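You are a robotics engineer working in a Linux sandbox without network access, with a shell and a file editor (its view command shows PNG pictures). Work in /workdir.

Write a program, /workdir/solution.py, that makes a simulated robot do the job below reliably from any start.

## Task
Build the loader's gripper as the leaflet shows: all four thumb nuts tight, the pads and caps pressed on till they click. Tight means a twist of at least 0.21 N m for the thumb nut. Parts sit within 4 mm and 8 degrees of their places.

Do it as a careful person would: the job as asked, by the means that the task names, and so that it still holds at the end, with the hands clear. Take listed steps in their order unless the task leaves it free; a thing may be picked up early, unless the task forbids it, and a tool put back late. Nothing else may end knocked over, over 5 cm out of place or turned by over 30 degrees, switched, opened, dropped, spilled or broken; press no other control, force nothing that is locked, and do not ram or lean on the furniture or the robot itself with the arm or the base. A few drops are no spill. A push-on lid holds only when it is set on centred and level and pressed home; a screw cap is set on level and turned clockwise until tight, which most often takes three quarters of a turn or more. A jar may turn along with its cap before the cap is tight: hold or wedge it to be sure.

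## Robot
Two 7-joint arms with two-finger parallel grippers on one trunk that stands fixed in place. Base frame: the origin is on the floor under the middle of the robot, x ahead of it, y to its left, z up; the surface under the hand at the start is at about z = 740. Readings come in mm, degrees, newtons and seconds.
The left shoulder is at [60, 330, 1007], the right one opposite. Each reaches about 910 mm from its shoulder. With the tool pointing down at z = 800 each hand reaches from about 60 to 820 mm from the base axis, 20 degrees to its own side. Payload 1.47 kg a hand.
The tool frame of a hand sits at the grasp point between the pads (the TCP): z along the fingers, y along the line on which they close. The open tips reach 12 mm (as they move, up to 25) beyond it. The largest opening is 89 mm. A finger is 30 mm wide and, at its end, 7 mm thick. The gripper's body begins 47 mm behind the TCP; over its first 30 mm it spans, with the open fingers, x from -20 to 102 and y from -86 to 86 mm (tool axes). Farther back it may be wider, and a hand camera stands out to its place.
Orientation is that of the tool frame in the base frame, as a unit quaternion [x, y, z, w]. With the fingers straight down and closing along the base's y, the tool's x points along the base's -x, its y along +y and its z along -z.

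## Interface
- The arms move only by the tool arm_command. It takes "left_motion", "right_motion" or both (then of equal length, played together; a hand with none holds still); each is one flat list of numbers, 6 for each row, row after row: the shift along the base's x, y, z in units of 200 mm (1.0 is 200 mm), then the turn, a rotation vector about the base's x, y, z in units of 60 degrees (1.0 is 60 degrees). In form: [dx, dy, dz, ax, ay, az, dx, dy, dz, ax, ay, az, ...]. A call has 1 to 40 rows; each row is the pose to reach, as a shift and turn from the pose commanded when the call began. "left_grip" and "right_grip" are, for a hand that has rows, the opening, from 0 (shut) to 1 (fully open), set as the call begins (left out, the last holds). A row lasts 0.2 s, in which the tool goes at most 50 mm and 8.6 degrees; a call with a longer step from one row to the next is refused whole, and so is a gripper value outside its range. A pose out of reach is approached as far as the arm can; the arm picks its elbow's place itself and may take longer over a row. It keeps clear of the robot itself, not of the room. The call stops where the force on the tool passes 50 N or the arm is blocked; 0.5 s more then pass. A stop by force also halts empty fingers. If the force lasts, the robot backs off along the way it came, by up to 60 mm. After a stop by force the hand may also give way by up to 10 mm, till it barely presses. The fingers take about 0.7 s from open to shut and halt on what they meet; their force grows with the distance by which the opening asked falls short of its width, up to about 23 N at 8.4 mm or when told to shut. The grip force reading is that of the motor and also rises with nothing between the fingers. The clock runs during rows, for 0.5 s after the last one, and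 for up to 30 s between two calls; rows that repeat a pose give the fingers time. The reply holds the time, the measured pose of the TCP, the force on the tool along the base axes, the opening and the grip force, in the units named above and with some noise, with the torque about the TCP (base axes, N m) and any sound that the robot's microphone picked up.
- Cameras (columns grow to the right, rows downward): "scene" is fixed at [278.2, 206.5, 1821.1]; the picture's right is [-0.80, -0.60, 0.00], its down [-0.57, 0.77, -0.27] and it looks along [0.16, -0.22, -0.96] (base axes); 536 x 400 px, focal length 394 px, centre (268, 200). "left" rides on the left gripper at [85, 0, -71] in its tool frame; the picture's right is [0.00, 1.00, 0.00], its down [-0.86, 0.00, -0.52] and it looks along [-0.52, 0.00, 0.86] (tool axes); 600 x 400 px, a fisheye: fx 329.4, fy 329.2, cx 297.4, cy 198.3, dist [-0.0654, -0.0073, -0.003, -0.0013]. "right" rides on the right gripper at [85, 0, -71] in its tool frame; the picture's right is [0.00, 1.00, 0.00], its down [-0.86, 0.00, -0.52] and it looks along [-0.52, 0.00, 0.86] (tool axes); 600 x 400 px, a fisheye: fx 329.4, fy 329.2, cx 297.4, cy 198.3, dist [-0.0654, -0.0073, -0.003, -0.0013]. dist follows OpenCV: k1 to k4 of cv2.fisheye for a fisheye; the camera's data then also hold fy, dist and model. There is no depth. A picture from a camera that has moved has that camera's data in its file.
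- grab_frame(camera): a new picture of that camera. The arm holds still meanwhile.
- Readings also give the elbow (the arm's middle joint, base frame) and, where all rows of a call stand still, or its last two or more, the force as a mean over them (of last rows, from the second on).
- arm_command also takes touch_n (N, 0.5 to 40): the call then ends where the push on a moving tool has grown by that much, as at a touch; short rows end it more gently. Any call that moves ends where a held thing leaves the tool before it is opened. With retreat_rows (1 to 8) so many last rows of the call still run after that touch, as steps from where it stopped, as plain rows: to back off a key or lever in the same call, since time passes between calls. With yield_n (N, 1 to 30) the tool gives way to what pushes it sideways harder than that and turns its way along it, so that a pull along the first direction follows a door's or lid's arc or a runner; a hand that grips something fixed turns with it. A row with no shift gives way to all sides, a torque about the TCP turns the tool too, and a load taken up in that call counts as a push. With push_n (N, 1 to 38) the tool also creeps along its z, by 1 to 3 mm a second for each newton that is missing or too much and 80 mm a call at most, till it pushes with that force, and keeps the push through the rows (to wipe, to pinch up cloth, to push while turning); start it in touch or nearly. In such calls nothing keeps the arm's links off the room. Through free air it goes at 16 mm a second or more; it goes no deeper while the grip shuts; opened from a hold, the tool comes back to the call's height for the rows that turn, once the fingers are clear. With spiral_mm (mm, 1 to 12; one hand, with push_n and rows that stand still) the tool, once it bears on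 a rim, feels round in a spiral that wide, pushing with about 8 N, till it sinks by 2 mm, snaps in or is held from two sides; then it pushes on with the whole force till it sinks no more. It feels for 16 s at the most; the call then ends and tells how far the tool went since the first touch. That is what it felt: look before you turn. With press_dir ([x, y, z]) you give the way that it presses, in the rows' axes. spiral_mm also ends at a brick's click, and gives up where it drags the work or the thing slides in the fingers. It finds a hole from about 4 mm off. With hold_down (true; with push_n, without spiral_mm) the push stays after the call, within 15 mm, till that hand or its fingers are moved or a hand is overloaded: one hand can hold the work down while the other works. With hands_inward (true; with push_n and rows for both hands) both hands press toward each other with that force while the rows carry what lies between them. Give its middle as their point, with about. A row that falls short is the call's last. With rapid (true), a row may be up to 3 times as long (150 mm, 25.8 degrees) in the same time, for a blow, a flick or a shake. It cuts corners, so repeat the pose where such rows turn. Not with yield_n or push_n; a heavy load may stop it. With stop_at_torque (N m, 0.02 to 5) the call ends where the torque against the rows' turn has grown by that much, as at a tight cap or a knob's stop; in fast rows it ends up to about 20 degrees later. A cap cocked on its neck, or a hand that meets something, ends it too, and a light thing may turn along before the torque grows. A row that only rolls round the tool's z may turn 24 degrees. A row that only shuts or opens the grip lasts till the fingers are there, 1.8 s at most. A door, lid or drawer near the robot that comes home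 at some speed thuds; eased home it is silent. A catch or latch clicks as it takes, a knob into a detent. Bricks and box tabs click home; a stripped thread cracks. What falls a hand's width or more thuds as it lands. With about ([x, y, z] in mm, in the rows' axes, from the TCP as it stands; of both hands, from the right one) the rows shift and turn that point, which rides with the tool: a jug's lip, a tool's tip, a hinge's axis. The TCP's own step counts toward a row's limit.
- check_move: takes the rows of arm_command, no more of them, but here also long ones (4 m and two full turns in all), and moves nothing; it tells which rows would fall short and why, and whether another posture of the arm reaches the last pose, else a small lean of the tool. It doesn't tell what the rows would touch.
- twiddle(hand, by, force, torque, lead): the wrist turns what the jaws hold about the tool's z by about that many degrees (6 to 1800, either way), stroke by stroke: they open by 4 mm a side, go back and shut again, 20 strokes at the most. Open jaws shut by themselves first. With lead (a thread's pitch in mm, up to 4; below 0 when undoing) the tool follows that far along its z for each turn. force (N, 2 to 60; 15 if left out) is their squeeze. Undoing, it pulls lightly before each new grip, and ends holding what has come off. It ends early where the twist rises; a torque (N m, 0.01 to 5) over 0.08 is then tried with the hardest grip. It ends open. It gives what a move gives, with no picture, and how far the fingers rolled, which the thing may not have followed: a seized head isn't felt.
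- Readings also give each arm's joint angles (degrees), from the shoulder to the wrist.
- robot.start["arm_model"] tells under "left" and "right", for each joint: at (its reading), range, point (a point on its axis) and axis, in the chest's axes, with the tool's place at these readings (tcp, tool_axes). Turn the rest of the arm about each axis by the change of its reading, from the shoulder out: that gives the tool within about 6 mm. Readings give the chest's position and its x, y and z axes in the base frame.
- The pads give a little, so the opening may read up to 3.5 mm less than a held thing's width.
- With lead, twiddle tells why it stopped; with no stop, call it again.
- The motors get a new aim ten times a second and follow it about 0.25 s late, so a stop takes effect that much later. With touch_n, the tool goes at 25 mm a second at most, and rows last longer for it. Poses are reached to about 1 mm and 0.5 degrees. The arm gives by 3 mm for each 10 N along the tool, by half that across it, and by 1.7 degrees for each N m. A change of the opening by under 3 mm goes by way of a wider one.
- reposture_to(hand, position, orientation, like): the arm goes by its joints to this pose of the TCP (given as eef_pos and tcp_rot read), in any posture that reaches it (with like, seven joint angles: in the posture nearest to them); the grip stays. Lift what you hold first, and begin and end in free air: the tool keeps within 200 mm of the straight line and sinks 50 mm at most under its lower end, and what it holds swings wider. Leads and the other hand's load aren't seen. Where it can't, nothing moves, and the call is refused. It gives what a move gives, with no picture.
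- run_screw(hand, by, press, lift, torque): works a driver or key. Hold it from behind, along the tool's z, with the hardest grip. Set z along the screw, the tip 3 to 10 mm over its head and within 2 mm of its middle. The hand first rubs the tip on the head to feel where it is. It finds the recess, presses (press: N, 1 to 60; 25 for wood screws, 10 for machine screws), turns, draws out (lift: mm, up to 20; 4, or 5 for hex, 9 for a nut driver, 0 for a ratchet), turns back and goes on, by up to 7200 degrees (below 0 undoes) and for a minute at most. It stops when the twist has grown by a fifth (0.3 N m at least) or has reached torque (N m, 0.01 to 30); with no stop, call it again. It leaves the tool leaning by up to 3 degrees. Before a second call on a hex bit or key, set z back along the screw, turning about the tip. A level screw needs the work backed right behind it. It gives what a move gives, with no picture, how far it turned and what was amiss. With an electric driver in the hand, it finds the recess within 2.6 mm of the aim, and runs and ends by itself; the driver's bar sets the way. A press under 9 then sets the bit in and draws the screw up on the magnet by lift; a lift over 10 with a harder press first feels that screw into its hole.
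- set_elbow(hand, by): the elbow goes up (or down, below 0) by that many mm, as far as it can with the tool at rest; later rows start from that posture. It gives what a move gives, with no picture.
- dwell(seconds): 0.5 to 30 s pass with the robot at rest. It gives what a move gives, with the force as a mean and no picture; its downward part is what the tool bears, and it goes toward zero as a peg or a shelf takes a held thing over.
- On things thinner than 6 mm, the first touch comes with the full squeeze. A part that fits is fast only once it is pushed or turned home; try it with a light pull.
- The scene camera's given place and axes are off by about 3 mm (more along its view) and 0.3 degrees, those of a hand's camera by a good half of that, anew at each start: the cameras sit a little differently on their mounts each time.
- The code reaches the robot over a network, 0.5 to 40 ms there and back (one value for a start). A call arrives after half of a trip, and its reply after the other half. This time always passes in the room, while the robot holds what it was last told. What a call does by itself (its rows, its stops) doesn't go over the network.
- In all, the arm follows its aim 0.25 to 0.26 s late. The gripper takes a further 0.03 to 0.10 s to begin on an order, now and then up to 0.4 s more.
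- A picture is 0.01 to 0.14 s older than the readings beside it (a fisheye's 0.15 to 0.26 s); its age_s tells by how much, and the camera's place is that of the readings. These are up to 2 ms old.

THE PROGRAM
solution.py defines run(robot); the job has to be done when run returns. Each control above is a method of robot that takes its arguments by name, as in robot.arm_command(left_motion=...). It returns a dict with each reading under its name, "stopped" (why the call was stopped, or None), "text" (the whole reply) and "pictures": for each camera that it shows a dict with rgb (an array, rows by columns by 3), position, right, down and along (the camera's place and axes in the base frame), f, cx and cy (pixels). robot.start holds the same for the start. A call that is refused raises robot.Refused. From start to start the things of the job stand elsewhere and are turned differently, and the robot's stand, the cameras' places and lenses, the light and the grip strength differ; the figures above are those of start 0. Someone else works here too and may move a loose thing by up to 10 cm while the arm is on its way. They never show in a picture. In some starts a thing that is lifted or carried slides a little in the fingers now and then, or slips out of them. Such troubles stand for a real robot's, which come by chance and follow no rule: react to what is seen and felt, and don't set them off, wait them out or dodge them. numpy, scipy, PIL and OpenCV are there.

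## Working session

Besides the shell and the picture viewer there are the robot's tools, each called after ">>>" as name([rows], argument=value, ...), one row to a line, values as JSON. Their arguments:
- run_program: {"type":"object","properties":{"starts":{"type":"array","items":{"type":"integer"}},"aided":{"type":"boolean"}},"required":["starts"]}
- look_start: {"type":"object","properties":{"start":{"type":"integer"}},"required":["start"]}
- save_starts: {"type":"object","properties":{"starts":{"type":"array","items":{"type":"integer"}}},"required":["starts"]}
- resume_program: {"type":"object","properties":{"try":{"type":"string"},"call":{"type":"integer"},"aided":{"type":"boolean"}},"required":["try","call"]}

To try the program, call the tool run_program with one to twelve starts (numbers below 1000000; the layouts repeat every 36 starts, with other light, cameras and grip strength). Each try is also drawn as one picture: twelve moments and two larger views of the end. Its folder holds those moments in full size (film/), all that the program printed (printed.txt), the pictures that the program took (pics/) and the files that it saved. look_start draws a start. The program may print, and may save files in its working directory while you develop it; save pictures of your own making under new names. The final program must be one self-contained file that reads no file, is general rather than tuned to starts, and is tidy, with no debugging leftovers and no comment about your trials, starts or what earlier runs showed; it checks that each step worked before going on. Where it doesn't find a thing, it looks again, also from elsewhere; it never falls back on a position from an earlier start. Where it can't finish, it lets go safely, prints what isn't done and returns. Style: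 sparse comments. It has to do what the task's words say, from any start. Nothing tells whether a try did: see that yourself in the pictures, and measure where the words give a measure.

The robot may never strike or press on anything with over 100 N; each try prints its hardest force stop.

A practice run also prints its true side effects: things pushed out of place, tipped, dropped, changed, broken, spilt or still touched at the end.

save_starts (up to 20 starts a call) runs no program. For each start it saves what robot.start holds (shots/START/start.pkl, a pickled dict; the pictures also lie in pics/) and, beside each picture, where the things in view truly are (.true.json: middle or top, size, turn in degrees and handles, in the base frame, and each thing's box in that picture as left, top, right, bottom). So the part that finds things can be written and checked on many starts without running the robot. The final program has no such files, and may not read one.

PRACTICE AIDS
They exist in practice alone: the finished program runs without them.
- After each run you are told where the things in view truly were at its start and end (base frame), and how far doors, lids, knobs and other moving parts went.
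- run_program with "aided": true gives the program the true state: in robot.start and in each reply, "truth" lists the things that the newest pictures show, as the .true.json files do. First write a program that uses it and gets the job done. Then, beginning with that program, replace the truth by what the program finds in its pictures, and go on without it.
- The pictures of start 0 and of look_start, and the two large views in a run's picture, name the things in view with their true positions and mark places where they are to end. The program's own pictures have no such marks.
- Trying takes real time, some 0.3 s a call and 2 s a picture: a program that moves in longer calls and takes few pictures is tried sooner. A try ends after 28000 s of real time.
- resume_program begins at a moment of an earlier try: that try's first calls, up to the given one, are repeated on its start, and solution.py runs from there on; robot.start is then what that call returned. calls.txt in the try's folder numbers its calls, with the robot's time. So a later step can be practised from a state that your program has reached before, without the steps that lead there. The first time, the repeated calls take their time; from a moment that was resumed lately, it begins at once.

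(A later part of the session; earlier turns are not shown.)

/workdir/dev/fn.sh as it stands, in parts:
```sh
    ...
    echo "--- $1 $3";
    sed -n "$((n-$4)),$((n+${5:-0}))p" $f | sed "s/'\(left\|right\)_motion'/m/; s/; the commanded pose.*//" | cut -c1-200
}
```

```bash
cd /workdir; f=runs/027_start2930/log.txt; n=$(grep -n "^== .* cover plate" $f | cut -d: -f1); tail -n +$n $f | grep -v "^  #" | cut -c1-150 | head -60; echo; tail -n +$n $f | grep "^  #" | head -12 | sed "s/'\(left\|right\)_motion'/m/; s/; the commanded pose.*//" | cut -c1-210
```

```text
== 366 cover plate real 1412.05 cpu 267.46
shove 93.1 -100.0 48 30 270 742.5 28 346.18
hunt cover plate []
lever [1.03, 36.92] -4.44 0.75
lever [1.85, -36.3] 4.54 0.79
new cover plate [790.67, -67.07, 740.0] 176.7 0.77 0.92 0
shove 40.85 140.0 24 30 90 742.5 21 -14.07
hunt cover plate []
lever [1.02, 36.8] -4.38 0.77
lever [1.72, -36.4] 4.56 0.8
new cover plate [783.37, -54.68, 740.0] 172.82 0.68 0.88 0
shove 14.55 100.0 48 15 90 742.5 28 -22.85
hunt cover plate []
lever [1.11, 36.95] -4.48 0.77
lever [1.75, -36.34] 4.51 0.8
new cover plate [782.52, -23.4, 740.0] 171.12 0.89 0.88 0
shove 0.36 80.0 72 45 180 742.5 14 -344.09
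hunt cover plate []
lever [1.1, 36.93] -4.44 0.73
lever [1.78, -36.3] 4.54 0.78
new cover plate [786.65, 42.68, 740.0] 178.97 0.58 0.86 0
shove 34.89 -120.0 24 15 270 742.5 21 -347.5
hunt cover plate []
lever [0.99, 36.8] -4.51 0.78
lever [1.74, -36.48] 4.53 0.79
new cover plate [777.93, 24.41, 740.0] -179.53 0.66 0.84 0
shove 8.14 -100.0 24 15 270 742.5 14 8.89
hunt cover plate []
lever [1.12, 36.86] -4.42 0.8
lever [1.88, -36.33] 4.55 0.77
new cover plate [780.48, 3.0, 740.0] -178.93 0.52 0.81 0
shove 25.12 80.0 24 30 180 742.5 28 5.38
hunt cover plate []
lever [1.17, 36.89] -4.41 0.75
lever [1.89, -36.33] 4.49 0.71
new cover plate [781.44, 7.33, 740.0] -178.48 0.91 0.91 0
shove 24.92 80.0 24 45 180 742.5 14 5.45
hunt cover plate []
lever [1.1, 36.89] -4.47 0.78
lever [1.82, -36.32] 4.49 0.81
new cover plate [781.16, 25.43, 740.0] -175.83 0.51 0.87 0
shove -0.56 -100.0 24 15 270 742.5 14 5.35
hunt cover plate []
lever [1.01, 36.79] -4.49 0.78
lever [1.71, -36.36] 4.46 0.78
new cover plate [774.82, 0.91, 740.0] -178.84 0.85 0.87 0
shove 0.65 80.0 24 15 90 742.5 14 0.0
hunt cover plate []
lever [1.07, 36.88] -4.44 0.78
lever [1.79, -36.39] 4.52 0.79
new cover plate [779.33, 21.69, 740.0] 177.04 0.65 0.88 0
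shove 52.1 80.0 48 30 90 742.5 28 -349.17
hunt cover plate []
lever [1.15, 37.0] -4.47 0.79
lever [1.87, -36.2] 4.53 0.78
new cover plate [781.32, 22.21, 740.0] 176.49 0.87 0.92 0
shove 45.97 60.0 24 30 180 742.5 14 -347.89
hunt cover plate []
lever [1.03, 36.88] -4.41 0.78
lever [1.73, -36.38] 4.54 0.8

  #367 t=1181.6 l arm_ {'left_grip': 0.0, m: ([0.0, 0.0, 0.0, 0.0, 0.0, 0.0], 1)} -> [300.6, 329.7, 1059.7] F [-0.4, 0.9, -0.3] M [0.04, 0.03, 0.02] w 0.1 j3/7 [0.2, -0.5]  
  #368 t=1184.7 r repo {} -> [299.8, -330.5, 1059.7] F [-0.1, -0.1, 1.1] M [0.0, 0.01, 0.05] w 88.4 j3/7 [0.1, -0.1]  
  #369 t=1188.0 l repo {} -> [824.7, 43.2, 821.3] F [0.1, 0.3, -0.8] M [0.0, -0.03, -0.01] w 0.1 j3/7 [-1.0, 18.0]  
  #370 look left [824.91, 43.2, 821.59]
  #371 t=1191.7 l arm_ {'touch_n': 4, m: ([0.0, -0.0, -50.0, 0.0, 0.0, 0.0], 11)} -> [825.2, 44.3, 771.6] F [0.5, 0.3, 0.5] M [0.01, 0.0, -0.02] w 0.1 j3/7 [-1.4, 18.6]  
  #372 t=1194.5 l arm_ {'touch_n': 10, m: ([-9.2, -52.2, 0.0, 0.0, 0.0, 0.0], 11)} -> [815.6, -8.5, 770.7] F [-0.4, 0.5, 0.1] M [0.0, 0.02, 0.0] w 0.1 j3/7 [-2.9, 22.5]  
  #373 t=1195.3 l arm_ {m: ([0.7, 3.9, -0.0, 0.0, 0.0, 0.0], 1)} -> [815.2, -5.1, 771.5] F [-1.1, 0.4, 0.3] M [0.0, -0.04, 0.0] w 0.1 j3/7 [-2.8, 22.4]  
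  #374 t=1196.2 l arm_ {m: ([0.0, 0.0, 50.0, 0.0, 0.0, 0.0], 2)} -> [815.9, -3.9, 820.1] F [1.4, 0.3, 0.4] M [-0.02, -0.03, -0.02] w 0.1 j3/7 [-2.4, 21.5]  
  #375 t=1200.0 l repo {} -> [299.7, 329.7, 1060.1] F [1.0, 0.1, 0.0] M [-0.03, 0.01, 0.0] w 0.1 j3/7 [0.1, 0.1]  
  #376 t=1203.2 r repo {} -> [635.6, 18.8, 904.5] F [-0.3, 0.2, -0.3] M [0.01, -0.01, 0.0] w 88.4 j3/7 [-0.4, -109.4]  
  #377 look right [635.32, 17.53, 904.17]
  #378 t=1206.5 r repo {} -> [713.1, 18.5, 905.4] F [0.2, 0.3, 1.3] M [0.0, 0.0, -0.01] w 88.4 j3/7 [-1.8, -19.1]  
```

```bash
cd /workdir; f=runs/027_start5018/log.txt; n=$(grep -n "^== .* cover plate" $f | cut -d: -f1); tail -n +$n $f | grep -v "^  #" | grep -v "^hunt" | cut -c1-150 | head -60; echo; f=runs/027_start5003/log.txt; n=$(grep -n "^== .* air cyl" $f | cut -d: -f1); tail -n +$n $f | sed "s/'\(left\|right\)_motion'/m/; s/; the commanded pose.*//" | cut -c1-200 | head -62
```

```text
== 496 cover plate real 2106.06 cpu 491.26
shove 90.97 -60.0 48 30 270 742.5 21 332.66
lever [1.13, 36.62] -4.61 0.79
lever [1.39, -35.09] 4.87 0.79
new cover plate [800.73, -32.94, 740.0] -177.72 0.68 0.71 0
shove 92.18 -120.0 48 45 0 742.5 28 320.51
lever [1.01, 36.48] -4.65 0.79
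lever [1.33, -35.02] 4.88 0.79
new cover plate [786.6, -36.22, 740.0] 170.0 0.92 0.96 0
shove 6.97 100.0 24 15 90 742.5 21 -10.9
lever [1.21, 36.62] -4.64 0.75
lever [1.45, -35.06] 4.83 0.8
new cover plate [783.54, -19.66, 740.0] -13.06 0.62 0.67 0
shove 5.33 100.0 24 15 90 742.5 21 -11.33
lever [1.1, 36.56] -4.66 0.8
lever [1.37, -35.01] 4.85 0.77
new cover plate [782.05, -0.85, 740.0] 167.84 0.65 0.78 0
shove 18.43 -60.0 24 15 180 742.5 28 -7.36
lever [1.1, 36.65] -4.66 0.8
lever [1.33, -35.03] 4.86 0.79
new cover plate [789.06, -14.22, 740.0] 166.8 0.9 0.84 0
shove 27.36 -40.0 24 15 180 742.5 28 -13.51
lever [1.06, 36.63] -4.67 0.76
lever [1.35, -35.0] 4.82 0.77
new cover plate [796.26, -25.7, 740.0] 162.89 0.65 0.73 0
shove 34.48 -100.0 24 30 270 742.5 21 -4.94
lever [1.18, 36.56] -4.63 0.73
lever [1.47, -35.11] 4.82 0.77
new cover plate [793.1, -39.47, 740.0] 162.25 0.91 0.96 0
shove 13.23 120.0 24 15 90 742.5 28 -14.31
lever [1.16, 36.58] -4.66 0.78
lever [1.4, -35.04] 4.79 0.79
new cover plate [788.55, -22.81, 740.0] 157.16 0.89 0.84 0
shove -18.74 80.0 24 15 180 742.5 28 -5.82
lever [1.04, 36.62] -4.65 0.82
lever [1.25, -35.0] 4.84 0.79
new cover plate [790.97, -9.7, 740.0] 157.16 0.9 0.73 0
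shove -5.09 -100.0 24 15 270 742.5 21 5.59
lever [1.18, 36.59] -4.69 0.8
lever [1.39, -35.11] 4.81 0.79
new cover plate [788.32, -30.18, 740.0] 158.65 0.64 0.78 0
shove -4.81 100.0 24 15 90 742.5 14 -6.67
lever [1.24, 36.57] -4.65 0.81
lever [1.38, -35.05] 4.82 0.79
new cover plate [788.05, -4.68, 740.0] 154.75 0.71 0.82 0
shove -0.1 100.0 24 15 90 742.5 28 -13.34
lever [1.2, 36.55] -4.67 0.81
lever [1.35, -35.1] 4.81 0.8
new cover plate [788.91, 8.18, 740.0] 154.0 0.71 0.83 0
shove -3.0 100.0 24 15 90 742.5 21 -12.77
lever [1.25, 36.63] -4.62 0.79
lever [1.46, -35.0] 4.85 0.79
new cover plate [789.32, 28.98, 740.0] 153.05 0.72 0.89 0
choose cover plate [790.0, 30.0, 740.0] right False 18.76 62 tilt 37.0
pre cover plate [790.21, 29.56, 740.0] [0.21, -0.44, 0.0] 153.39
hold [-25.77, 0.19, 20.13] [-25.12, 0.0, 20.05] [0.33, 0.0, -0.68] 0.79
clearing [485.29, -185.86, 740.0] 0.0 tool 36.99
SET 0.33
END real 3159.14 cpu 820.58

== 43 air cylinder real 231.83 cpu 52.1
choose air cylinder [513.82, 356.93, 740.0] left True -0.19 52 tilt 0.0
  #44 t=113.6 l arm_ {'left_grip': 0.58, m: ([0.0, 0.0, 0.0, 0.0, 0.0, 0.0], 1)} -> [475.2, -48.6, 905.4] F [-0.3, -0.3, 0.5] M [-0.03, 0.0, -0.02] w 51.3 j3/7 [3.0, -163.9]  {'head pan, tilt': [-5.4,
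  #45 t=118.0 l repo {} -> [504.0, 354.8, 837.0] F [0.8, 0.9, 0.5] M [0.03, 0.03, -0.01] w 51.3 j3/7 [-3.6, 7.3]  {'head pan, tilt': [-5.4, 53.4]}
  #46 look left [503.71, 354.56, 836.96]
gone air cylinder [513.82, 356.93, 740.0]
pre air cylinder [513.82, 356.93, 740.0] [0.0, 0.0, 0.0] -168.54
TROUBLE the air cylinder isn't where it was
hunt air cylinder [array([493.28261964, 352.76961473, 760.6       ])]
  #47 t=122.2 l arm_ {'left_grip': 1.0, m: ([0.0, 0.0, 0.0, 0.0, 0.0, 0.0], 1)} -> [504.0, 354.5, 836.9] F [-0.8, 0.1, 0.1] M [0.01, 0.01, 0.01] w 88.9 j3/7 [-3.6, 7.7]  {'head pan, tilt': [-5.4, 53.4
  #48 t=124.5 l repo {} -> [493.4, 352.7, 910.6] F [0.2, 0.0, -0.5] M [0.01, -0.01, -0.03] w 88.9 j3/7 [-4.8, 70.2]  {'head pan, tilt': [-5.4, 53.4]}
  #49 look left [493.11, 352.78, 910.34]
  #50 t=128.7 l repo {} -> [493.3, 352.2, 910.5] F [0.5, -0.4, -0.1] M [-0.03, -0.03, -0.03] w 88.9 j3/7 [-7.6, -69.7]  {'head pan, tilt': [-5.4, 53.4]}
  #51 look left [493.08, 352.14, 910.22]
new air cylinder [432.92, 414.12, 740.0] -168.45 0.89 0.74 0
choose air cylinder [433.1, 413.77, 740.0] left False 10.62 57.04 tilt 19.12
  #52 t=160.3 l arm_ {'left_grip': 0.64, m: ([0.0, 0.0, 0.0, 0.0, 0.0, 0.0], 1)} -> [493.3, 352.2, 910.4] F [0.4, -0.2, 0.0] M [-0.03, 0.02, -0.01] w 56.8 j3/7 [-7.6, -69.6]  {'head pan, tilt': [-5.4,
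  #53 t=163.2 l repo {} -> [420.6, 392.2, 845.9] F [-0.9, 0.8, -0.3] M [0.0, 0.0, 0.0] w 56.8 j3/7 [2.2, 30.9]  {'head pan, tilt': [-5.4, 53.4]}
  #54 look left [420.43, 391.94, 846.09]
pre air cylinder [433.1, 414.45, 740.0] [-0.0, 0.67, 0.0] -168.38
  #55 t=165.2 l arm_ {m: ([-0.7, 3.9, -15.7, -0.0, 0.0, -0.1], 1)} -> [420.5, 395.3, 830.2] F [-0.5, -0.2, -0.9] M [0.01, -0.03, -0.02] w 56.8 j3/7 [2.8, 33.8]  {'head pan, tilt': [-5.4, 53.4]}
  #56 t=167.5 l arm_ {'touch_n': 4, m: ([-1.8, 8.6, -41.1, 0.0, -0.0, -0.0], 9)} -> [418.3, 404.2, 789.8] F [-0.9, 0.4, 0.4] M [0.0, 0.01, -0.02] w 56.8 j3/7 [3.5, 47.3]  {'head pan, tilt': [-5.4, 53.
  #57 t=168.9 l arm_ {'left_grip': 0.0, m: ([0.0, 0.0, 0.0, 0.0, 0.0, 0.0], 1)} -> [418.7, 403.9, 790.0] F [-0.1, -0.7, 1.6] M [-0.11, 0.03, 0.0] w 37.2 j3/7 [3.3, 46.1]  {'head pan, tilt': [-5.4, 53.
clearing [496.03, 364.84, 740.0] 0.0 tool 15.0
  #58 t=175.5 l arm_ {m: ([0.0, 0.0, 61.5, 0.0, 0.0, 0.0], 3)} -> [417.7, 403.7, 850.3] F [-0.4, 0.4, -0.2] M [0.02, -0.06, 0.01] w 26.8 j3/7 [1.1, 27.2]  {'head pan, tilt': [-5.4, 53.4]}
TROUBLE the air cylinder slipped out
  #59 t=176.5 l arm_ {m: ([0.0, 0.0, 50.0, 0.0, 0.0, 0.0], 2)} -> [418.9, 402.8, 880.6] F [0.0, -0.3, -0.6] M [-0.03, 0.0, 0.01] w 0.0 j3/7 [0.0, 22.8] stopped in row 2 (left hand): the held thing lef
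hunt air cylinder [array([418.29616161, 404.20141439, 850.55978372])]
  #60 t=177.9 l arm_ {'left_grip': 1.0, m: ([0.0, 0.0, 0.0, 0.0, 0.0, 0.0], 1)} -> [418.3, 403.1, 879.9] F [-0.1, 0.2, 0.3] M [0.01, -0.03, 0.02] w 88.7 j3/7 [0.0, 22.8]  {'head pan, tilt': [-5.4, 53.
  #61 t=183.9 l arm_ {m: ([0.0, 0.0, 720.4, 9.8, -48.5, 0.0], 25)} -> [418.1, 402.2, 1597.7] F [-0.3, -0.4, 0.1] M [0.01, 0.02, 0.0] w 88.7 j3/7 [8.1, 5.5]  {'head pan, tilt': [-5.4, 53.4]}
  #62 t=186.5 l repo {} -> [419.0, 354.5, 909.7] F [0.6, 0.2, -1.0] M [0.01, 0.01, -0.02] w 88.7 j3/7 [1.9, 77.3]  {'head pan, tilt': [-5.4, 53.4]}
  #63 look left [418.6, 354.38, 909.85]
  #64 t=190.7 l repo {} -> [418.9, 354.1, 910.0] F [-0.2, -0.7, -0.3] M [0.0, 0.01, -0.01] w 88.7 j3/7 [-1.6, -61.8]  {'head pan, tilt': [-5.4, 53.4]}
  #65 look left [418.85, 353.93, 910.02]
new air cylinder [430.77, 427.96, 740.0] -165.75 0.77 0.75 0
TROUBLE the air cylinder can't be reached where it lies
hunt air cylinder [array([410.59652263, 422.66684883, 760.6       ])]
  #66 t=222.0 l repo {} -> [411.4, 373.0, 909.8] F [-0.5, 0.3, 0.7] M [-0.01, 0.0, -0.02] w 88.7 j3/7 [-3.1, -61.6]  {'head pan, tilt': [-5.4, 53.4]}
  #67 look left [411.65, 372.32, 909.84]
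  #68 t=226.4 l repo {} -> [413.6, 322.9, 909.7] F [-0.7, -0.2, 0.0] M [0.0, -0.02, 0.04] w 88.7 j3/7 [2.5, 85.5]  {'head pan, tilt': [-5.4, 53.4]}
  #69 look left [413.16, 322.49, 909.93]
new air cylinder [430.88, 427.65, 740.0] -165.74 0.73 0.83 0
TROUBLE the air cylinder can't be reached where it lies
hunt air cylinder [array([410.42025657, 422.65692228, 760.6       ])]
  #70 t=257.6 l repo {} -> [413.4, 322.6, 909.8] F [0.0, -0.5, 0.1] M [0.0, 0.0, 0.05] w 88.7 j3/7 [2.5, 85.5]  {'head pan, tilt': [-5.4, 53.4]}
  #71 look left [413.25, 322.59, 909.93]
  #72 t=261.9 l repo {} -> [412.1, 372.5, 909.4] F [-1.1, -0.7, -0.3] M [0.0, -0.01, 0.02] w 88.7 j3/7 [-1.4, -61.8]  {'head pan, tilt': [-5.4, 53.4]}
  #73 look left [412.01, 372.77, 909.54]
new air cylinder [430.78, 428.15, 740.0] -165.78 0.73 0.84 0
TROUBLE the air cylinder can't be reached where it lies
hunt air cylinder [array([410.47556221, 423.00019387, 760.6       ])]
  #74 t=293.1 l repo {} -> [412.0, 372.5, 909.5] F [-0.6, 0.3, 0.1] M [0.01, 0.0, 0.01] w 88.7 j3/7 [-1.4, -61.7]  {'head pan, tilt': [-5.4, 53.4]}
  #75 look left [412.0, 372.76, 909.54]
  #76 t=297.5 l repo {} -> [412.9, 322.7, 910.0] F [0.3, 0.1, -0.2] M [-0.01, 0.01, 0.0] w 88.7 j3/7 [2.0, 85.7]  {'head pan, tilt': [-5.4, 53.4]}
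  #77 look left [412.64, 322.66, 909.83]
new air cylinder [430.82, 428.14, 740.0] -165.78 0.74 0.83 0
TROUBLE the air cylinder can't be reached where it lies
hunt air cylinder [array([410.16194088, 422.74129808, 760.6       ])]
  #78 t=328.8 l repo {} -> [412.9, 322.8, 909.9] F [-0.6, -0.2, 0.1] M [-0.01, -0.03, -0.01] w 88.7 j3/7 [2.0, 85.6]  {'head pan, tilt': [-5.4, 53.4]}
  #79 look left [412.62, 322.67, 909.93]
  #80 t=333.1 l repo {} -> [411.8, 372.6, 909.7] F [-0.3, -0.3, 0.4] M [0.03, 0.0, -0.01] w 88.7 j3/7 [-0.9, -61.8]  {'head pan, tilt': [-5.4, 53.4]}
  #81 look left [411.42, 372.38, 909.69]
```

```bash
cd /workdir
cp -r src old/src_027; sed -n 1,45p dev/dry.py | cut -c1-220
```

```text
# kinematic dry run of the whole job without pictures: dry.py START...
from common import *
import common, time as tm, traceback
G=vars(common)
class Rob:
    class Refused(Exception): pass
    def __init__(s,d): s.start=d; s.calls=0; s.rows=0
    def set(s,h,q,w=None):
        T=h.forward(q)[0]; n=h.name
        r={'stopped':None,n+'_eef_pos':T[:3,3].tolist(),n+'_tcp_rot':Rotation.from_matrix(T[:3,:3]).as_quat().tolist(),n+'_joint angles':list(q)}
        if w is not None: r[n+'_gripper_width']=w
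        s.calls+=1
        return r
    def reposture_to(s,hand,position,orientation,like): return s.set(s.job.hands[hand=='right'],np.array(like))
    def twiddle(s,hand,**k):
        h=s.job.hands[hand=='right']; r=s.set(h,h.angles(),36); r['stopped']='twist'; return r
    def arm_command(s,**k):
        n='left' if 'left_motion' in k else 'right'; h=s.job.hands[n=='right']
        rows=np.reshape(k[n+'_motion'],(-1,6))*[200,200,200,60,60,60]; q=h.angles(); T0=h.tool(); prev=T0
        assert len(rows)<=40
        for row in rows:
            T=moved(T0,row,T0[:3,3]); d=offset(prev,T); prev=T; s.rows+=1
            assert np.linalg.norm(d[:3])<=50 and np.linalg.norm(d[3:])<=8.6,('long row',d)
            q2=h.refine(T,q)
            if q2 is None or (q2<h.limits[:,0]).any() or (q2>h.limits[:,1]).any(): OUT.append(f'SHORT {n[0]} {T[:3,3].round()} slack {h.slack(T):.0f} {None if q2 is None else q2.round()}')
            if q2 is not None: q=q2
            if s.job.elbow_room(h,q)<-3: OUT.append(f'ELBOW {s.job.elbow_room(h,q):.0f}')
        w=None
        if n+'_grip' in k: w=max(k[n+'_grip']*89,s.want)
        return s.set(h,q,w)
class Dry(Job):
    def close_on(s,hand,T,opening,width,slack):
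        s.robot.want=width-2; super().close_on(hand,T,opening,width,slack); s.robot.want=0
    def sink(s,hand,S,marks,by,touch): hand.line(s.holding_at(hand,S))
    def press(s,*a): pass
    def hunt(s,kind):
        if kind in s.bench.missing() and s.lost is not None:
            p=s.lost; s.lost=None; s.bench.loose.append(p)
    def push_clear(s,part):
        a=part.T; super().push_clear(part); s.lost=part; OUT.append(f'shove {part.kind} {a[:2,3].round()}->{part.T[:2,3].round()} {angle_between(a,part.T):.0f}deg')
    def set_down(s,hand,finishers=()):
        part=hand.load; a=part.T[:2,3].round(); t=180-tilt_of(hand.aim); super().set_down(hand,finishers); s.lost=part if part.doubt else None
        OUT.append(f'{part.kind}:{hand.name[0]}{t:.0f}deg {a}->{part.T[:2,3].round()}')
    def carry(s,hand,goal):
        r=super().carry(hand,goal)
```

```bash
cd /workdir; ls; ls src dev; wc -l src/*; cat dev/build.sh
```

```text
dev
old
pics
runs
shots
solution.py
src
start0
v
dev:
base0.py
build.sh
caltest.py
caltest2.py
cam.py
common.py
crop.py
devlog.py
digest.sh
droptest.py
dry.py
e1.py
e2.py
e3.py
edit.py
endcheck.py
fitdims.py
fitround.py
fix0.pkl
fn.sh
inject.py
kin.py
list.py
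resume.sh
seats.py
sheet.py
sheetdt.py
slides.py
t.py
t2.py
tails.py
x1.py
x2.py
x3.py
x4.py
x5.py

src:
a_head.py
b_solid.py
c_models.py
d_view.py
e_find.py
f_bench.py
g_stray.py
h_hand.py
i_mover.py
j_grips.py
k_lookout.py
l_job.py
    90 src/a_head.py
   157 src/b_solid.py
    88 src/c_models.py
   176 src/d_view.py
   138 src/e_find.py
   214 src/f_bench.py
   149 src/g_stray.py
   192 src/h_hand.py
   133 src/i_mover.py
   227 src/j_grips.py
   125 src/k_lookout.py
   368 src/l_job.py
  2057 total
#!/bin/bash
# build.sh final | dev [extra.py]
cd /workdir
if [ "$1" = final ]; then cat src/*.py | grep -v '#DEV' > solution.py; else cat src/*.py dev/devlog.py $2 > solution.py; fi
python3 -c "import ast;ast.parse(open('solution.py').read())" && wc -l solution.py
```

```bash
cd /workdir; cat src/a_head.py src/b_solid.py src/c_models.py
```

```text
import time
from collections import namedtuple
from contextlib import suppress
from functools import lru_cache
from itertools import product

import cv2
import numpy as np
from scipy.ndimage import gaussian_filter
from scipy.spatial.transform import Rotation

TABLE = 740.0
UP = np.array([0.0, 0.0, 1.0])
DOWN = np.diag([-1.0, 1.0, -1.0])


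# ---------------------------------------------------------------- poses

def turn(vector):
    return cv2.Rodrigues(np.radians(np.asarray(vector, float)))[0]


def turn_vector(R):
    return Rotation.from_matrix(R).as_rotvec(degrees=True)


def pose(p, R=np.eye(3)):
    T = np.eye(4)
    T[:3, :3], T[:3, 3] = R, p
    return T


def flat(x, y, z=0.0, yaw=0.0):
    return pose([x, y, z], turn([0, 0, yaw]))


def aimed(x, y, z, yaw, pitch=0.0):
    """A tool pose; at yaw 0 the camera is toward -x, and pitch lifts the camera's side."""
    return pose([x, y, z], turn([0, 0, yaw]) @ DOWN @ turn([0, pitch, 0]))


def inverse(T):
    return pose(-T[:3, :3].T @ T[:3, 3], T[:3, :3].T)


def apply(T, X):
    return np.asarray(X, float) @ T[:3, :3].T + T[:3, 3]


def shifted(T, by):
    return pose(T[:3, 3] + by, T[:3, :3])


def raised(T, by):
    return shifted(T, UP * by)


def offset(A, B):
    """The shift and turn, in the base's axes, that take pose A to pose B."""
    return np.r_[B[:3, 3] - A[:3, 3], turn_vector(B[:3, :3] @ A[:3, :3].T)]


def angle_between(A, B):
    return float(np.degrees(np.arccos(np.clip((np.sum(A[:3, :3] * B[:3, :3]) - 1) / 2, -1, 1))))


def unit(v):
    return v / (np.linalg.norm(v, axis=-1, keepdims=True) + 1e-12)


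def turning(a, b):
    """The shortest turn that takes direction a to direction b."""
    axis = np.cross(a, b)
    return unit(axis) * np.degrees(np.arctan2(np.linalg.norm(axis), a @ b))


def heading(v):
    return float(np.degrees(np.arctan2(v[1], v[0])))


def wrap(angle, period=360.0):
    return (angle + period / 2) % period - period / 2


def tilt_of(T):
    return float(np.degrees(np.arccos(np.clip(T[2, 2], -1, 1))))


def apart(a, b):
    return float(np.hypot(a[0] - b[0], a[1] - b[1]))


# ---------------------------------------------------------------- shapes

def circle(x, y, r, n):
    a = np.arange(n) * 2 * np.pi / n
    return np.c_[x + r * np.cos(a), y + r * np.sin(a)]


class Solid:
    """A convex prism along z of its own frame, with the edges that a camera can see of it."""

    def __init__(self, outline, z0, z1, holes=(), round_as=None, frame=np.eye(4), socket=0.0):
        self.outline, self.z0, self.z1 = np.array(outline, float), z0, z1
        self.round_as, self.frame = round_as, frame
        side = np.roll(self.outline, -1, axis=0) - self.outline
        self.sides = unit(np.c_[side[:, 1], -side[:, 0]])
        self.normals = np.vstack([np.c_[self.sides, np.zeros(len(side))], UP, -UP])
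        self.offsets = np.r_[(self.sides * self.outline).sum(1), z1, -z0]
        corners = [np.c_[self.outline, np.full(len(side), z)] for z in (z0, z1)]
        self.corners = apply(frame, np.vstack(corners))
        rims = [self.ring(*h) for h in holes]
        if round_as:
            rim = self.ring(*round_as)
        else:
            rim = np.vstack([self.line(a, d) for a, d in zip(self.outline, side)])
        loops = [(r, z) for r in rims + [rim] for z in (z0, z1)] + ([(self.ring(0, 0, socket), z0)] if socket else [])
        self.points = np.vstack([np.c_[r[:, :2], np.full(len(r), z)] for r, z in loops])
        self.tangents = np.vstack([np.c_[r[:, 2:], np.zeros(len(r))] for r, z in loops])

    @staticmethod
    def ring(x, y, r):
        c = circle(0, 0, 1, int(12 + 2.01 * r))
        return np.c_[c * r + [x, y], -c[:, 1], c[:, 0]]

    @staticmethod
    def line(a, d):
        length = np.linalg.norm(d)
        n = int(1.37 + length / (2.5 + length / 80))
        return np.c_[a + np.outer((np.arange(n) + 0.5) / n, d), np.tile(d / length, (n, 1))]

    def edges(self, eye):
        eye = apply(inverse(self.frame), eye)
        if self.round_as:
            x, y, r = self.round_as
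            half = np.arccos(min(1.0, r / max(apart(eye, (x, y)), 1e-6)))
            a = np.arctan2(eye[1] - y, eye[0] - x) + np.array([half, -half])
            grazing = np.c_[x + r * np.cos(a), y + r * np.sin(a)]
        else:
            front = ((eye[:2] - self.outline) * self.sides).sum(1) > 0
            grazing = self.outline[front != np.roll(front, 1)]
        n = int(1.37 + (self.z1 - self.z0) / 2.5)
        z = self.z0 + (np.arange(n) + 0.5) / n * (self.z1 - self.z0)
        walls = np.c_[np.repeat(grazing, n, axis=0), np.tile(z, len(grazing))]
        tangents = np.vstack([self.tangents, np.tile(UP, (len(walls), 1))])
        return apply(self.frame, np.vstack([self.points, walls])), tangents @ self.frame[:3, :3].T

    def crossing(self, A, B, grow=0.0):
        """How far along the way from A to B the solid begins (0 to 1); inf where the way misses it."""
        back = inverse(self.frame)
        A, B = apply(back, A), apply(back, B)
        rate = (B - A) @ self.normals.T + 1e-9
        t = (self.offsets + grow - A @ self.normals.T) / rate
        enter = np.maximum(np.where(rate < 0, t, 0).max(-1), 0)
        return np.where(enter < np.minimum(np.where(rate > 0, t, 1).min(-1), 1), enter, np.inf)

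    def distance(self, X):
        return (apply(inverse(self.frame), X) @ self.normals.T - self.offsets).max(-1)


def rod(x, y, r, z0, z1, bore=0.0, **more):
    return Solid(circle(x, y, r, 16), z0, z1, [(x, y, bore)] if bore else [], (x, y, r), **more)


def block(x0, x1, y0, y1, z0, z1, cut=0.0, **more):
    if cut:
        outline = [(x0 + cut, y0), (x1 - cut, y0), (x1, y0 + cut), (x1, y1 - cut),
                   (x1 - cut, y1), (x0 + cut, y1), (x0, y1 - cut), (x0, y0 + cut)]
    else:
        outline = [(x0, y0), (x1, y0), (x1, y1), (x0, y1)]
    return Solid(outline, z0, z1, **more)


def along_x(z):
    return pose([0, 0, z], turn([0, 90, 0]))


def corners_of(solids):
    return np.vstack([s.corners for s in solids])


def middle(solids):
    corners = corners_of(solids)
    return (corners.min(0) + corners.max(0)) / 2


def skin(solids, spacing=5.0):
    """Points along all edges and over the end faces of these solids."""
    points = []
    for solid in solids:
        n = len(solid.outline)
        for ring in (solid.corners[:n], solid.corners[n:]):
            lines = list(zip(ring, np.roll(ring, 1, axis=0)))
            if n == 4:
                lines += [(ring[0] + f * (ring[3] - ring[0]), ring[1] + f * (ring[2] - ring[1])) for f in (0.25, 0.5, 0.75)]
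            points += [np.linspace(a, b, int(np.linalg.norm(b - a) / spacing) + 1, endpoint=False) for a, b in lines]
        points += [np.linspace(a, b, int(np.linalg.norm(b - a) / spacing / 2) + 2)[1:-1]
                   for a, b in zip(solid.corners[:n], solid.corners[n:])]
    return np.vstack(points)


def distances(X, things, enough=25.0):
    """Each point's distance from these things, as far as it is under `enough`."""
    low, high, out = X.min(0) - enough, X.max(0) + enough, np.full(len(X), float(enough))
    for solids, T in things:
        for solid in solids:
            corners = apply(T, solid.corners)
            a, b = corners.min(0), corners.max(0)
            if (a < high).all() and (b > low).all():
                near = np.flatnonzero(((X > a - enough) & (X < b + enough)).all(1))
                out[near] = np.minimum(out[near], solid.distance(apply(inverse(T), X[near])))
    return out


def gap(X, things, enough=25.0):
    return float(distances(X, things, enough).min())


class Relief:
    """How high things stand over each point of the table, with a margin all round."""

    LOW, STEP, SKY = np.array([0.0, -810.0]), 3.0, 2000.0

    def __init__(self, things, margin=12.0):
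        heights = np.full((360, 540), TABLE, np.float32)
        self.heights = heights
        for solids, T in things:
            for solid in solids:
                corners = apply(T, solid.corners)
                (a, b), (c, d) = self.cells(corners.min(0) - 3), self.cells(corners.max(0) + 3) + 1
                xy = np.dstack(np.mgrid[a:c, b:d]) * self.STEP + self.LOW
                ends = (apply(inverse(T), np.dstack([xy, np.full(xy.shape[:2], z)])) for z in (self.SKY, TABLE))
                share = np.minimum(solid.crossing(*ends, 1.0), 1)
                heights[a:c, b:d] = np.maximum(heights[a:c, b:d], self.SKY - share * (self.SKY - TABLE))
        self.heights = cv2.dilate(heights, disc(margin / self.STEP)) + margin

    def cells(self, X):
        return np.clip(np.rint((X[..., :2] - self.LOW) / self.STEP).astype(int), 0, np.array(self.heights.shape) - 1)

    def lift(self, X, least):
        """How far these points have to rise to clear everything and be `least` over the table."""
        return float((np.maximum(self.heights[tuple(self.cells(X).T)], TABLE + least) - X[:, 2]).max())


def disc(radius):
    size = 2 * int(round(radius)) + 1
    return cv2.getStructuringElement(cv2.MORPH_ELLIPSE, (size, size))


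# ---------------------------------------------------------------- the kit (mm, each in its own frame, foot at z = 0)

SIDES = (1, -1)
PLATE = 32.0
STUD_X, STUD_Y, STUD_TOP = -135.0, 40.0, 54.0
POST_Y, POST_TOP = 36.0, 93.0
DOWEL_X, DOWEL_Y, DOWEL_TOP = 74.0, 12.0, 39.0
LINK, PAD_X = 44.4, 150.0

FIXTURE = [
    block(-195, 185, -70, 70, 0, 7),
    block(-179, 87, -55, 55, 22, PLATE),
    block(140, 162, -39.5, 39.5, 7, 40.5),
    rod(0, 0, 33, -192, -180, frame=along_x(43)),
    *(rod(0, s * POST_Y, 4, PLATE, POST_TOP) for s in SIDES),
    *(rod(STUD_X, s * STUD_Y, 4, PLATE, STUD_TOP) for s in SIDES),
    *(rod(DOWEL_X, s * DOWEL_Y, 2.8, PLATE, DOWEL_TOP) for s in SIDES),
    *(rod(x, s * 60.5, 5, 7, 11) for x in (-185.5, 175.5) for s in SIDES),
]

# each part's first solid is the body that the fingers take
SHAPES = {
    "slide rail": [block(-45, 45, -9, 9, 0, 10, 3, holes=[(s * DOWEL_Y, 0, 3.6) for s in SIDES])],
    "air cylinder": [
        block(-33.7, 33.7, -17.6, 17.6, 0, 31.8),
        block(-13, 13, -52, 52, 0, 12, 5, holes=[(0, s * STUD_Y, 4.6) for s in SIDES]),
        rod(0, 0, 5, 34, 58, frame=along_x(16)),
        block(58, 75.6, -21.8, 21.8, 6, 22.3),
        *(rod(s * 22, 0, 3.9, 32, 41.2) for s in SIDES),
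        *(rod(67, s * 13, 4, 22, 37.5) for s in SIDES),
    ],
    "thumb nut": [rod(0, 0, 14, 22.8, 35.4), rod(0, 0, 7.5, 0, 22.8, socket=4.3)],
    "flanged bush": [rod(0, 0, 10.55, 0, 10.1), rod(0, 0, 6.8, 10.1, 22, 4.6)],
    "finger lever": [
        Solid([(-43, -6), (-37, -12), (20, -12), (156.5, -8.8), (162, -3.3), (162, 3.3), (156.5, 8.8),
               (20, 12), (-37, 12), (-43, 6)], 0, 12, [(0, 0, 7.6)]),
        rod(-32, 0, 4, 12, 29.4),
        rod(PAD_X, 0, 4, 12, 23.5),
    ],
    "toggle link": [block(-31.1, 31.1, -9, 9, 0, 12, 5, holes=[(s * LINK / 2, 0, 4.6) for s in SIDES])],
    "spacer sleeve": [rod(0, 0, 9.45, 0, 18, 4.9)],
    "cover plate": [block(-28, 28, -52, 52, 0, 10, 8, holes=[(14, s * POST_Y, 4.6) for s in SIDES])],
    "port cap": [rod(0, 0, 7.85, 0, 16.7, socket=4.3), rod(0, 0, 6.5, 16.7, 25.1)],
    "jaw pad": [rod(0, 0, 11.45, 0, 22, socket=4.3)],
}

# period: the turn that maps it onto itself (0: round); reversible: either face may be up;
# steady: the tilt from which it still settles upright; width: between the jaws;
# tips: the fingers' height above its foot; grips: (x, y, yaw)
Kind = namedtuple("Kind", "count period reversible steady width tips grips")
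ROUND = [(0, 0, yaw) for yaw in range(0, 360, 15)]
KIT = {
    "cover plate": Kind(1, 360, True, 60, 56, 1.8, [(0, y, yaw) for y in (0, -20, 20) for yaw in (90, 270)]),
    "jaw pad": Kind(2, 0, False, 30, 24, 5, ROUND),
    "port cap": Kind(2, 0, False, 20, 16, 4, ROUND),
    "toggle link": Kind(2, 180, True, 35, 18, 1.8, [(x, 0, yaw) for x in (0, -10, 10) for yaw in (0, 180)]),
    "spacer sleeve": Kind(2, 0, True, 30, 20, 3, ROUND),
    "flanged bush": Kind(2, 0, False, 35, 22, 1.8, ROUND),
    "finger lever": Kind(2, 360, False, 50, 23.5, 1.8, [(x, 0, yaw) for x in (45, 30, 65, 85) for yaw in (0, 180)]),
    "air cylinder": Kind(1, 360, False, 40, 36, 14, [(x, 0, yaw) for x in (10, -5) for yaw in (0, 180)]),
    "slide rail": Kind(1, 180, True, 50, 18, 1.8, [(x, 0, yaw) for x in (0, -20, 20) for yaw in (0, 180)]),
    "thumb nut": Kind(4, 0, False, 8, 28, 23, ROUND),
}

LEAFLET = [Solid([(0, 0), (200, 0), (152, 253)], -215, 215, frame=pose([0, 0, 0], turn([90, 0, 0])))]
WALLS = [block(-900, -560, -900, 900, -100, 900), block(572, 900, -900, 900, -100, 900)]
TABLE_TOP = block(-565, 545, -260, 460, -900, 900)


def tip_reach(opening):
    return float(np.sqrt(55.0 ** 2 - ((opening - 18) / 2) ** 2)) - 29.7


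def hand_solids(opening):
    tip, half = tip_reach(opening), opening / 2
    knuckle = 54 + 0.38 * opening
    solids = [block(-22, 33, -53, 53, -77, -47), block(-40, 40, -52, 52, -200, -77), block(-58, -40, -20, 20, -120, -79),
              block(-15, 15, -knuckle, knuckle, -75, tip - 62)]
    for depth0, depth1, wide, thick in ((0, 16, 15, 7.5), (16, 37, 15, 13), (37, 50, 17, 24), (50, 75, 19, 37)):
        for y0, y1 in ((half, half + thick), (-half - thick, -half)):
            solids.append(block(-wide, wide, y0, y1, tip - depth1, tip - depth0))
    return solids


CAMERA_BODY = block(20, 104, -22, 22, -130, -56)
CAMERA = pose([85, 0, -71.2], turn([0, 0, 90]) @ turn([-31.14, 0, 0]))
```

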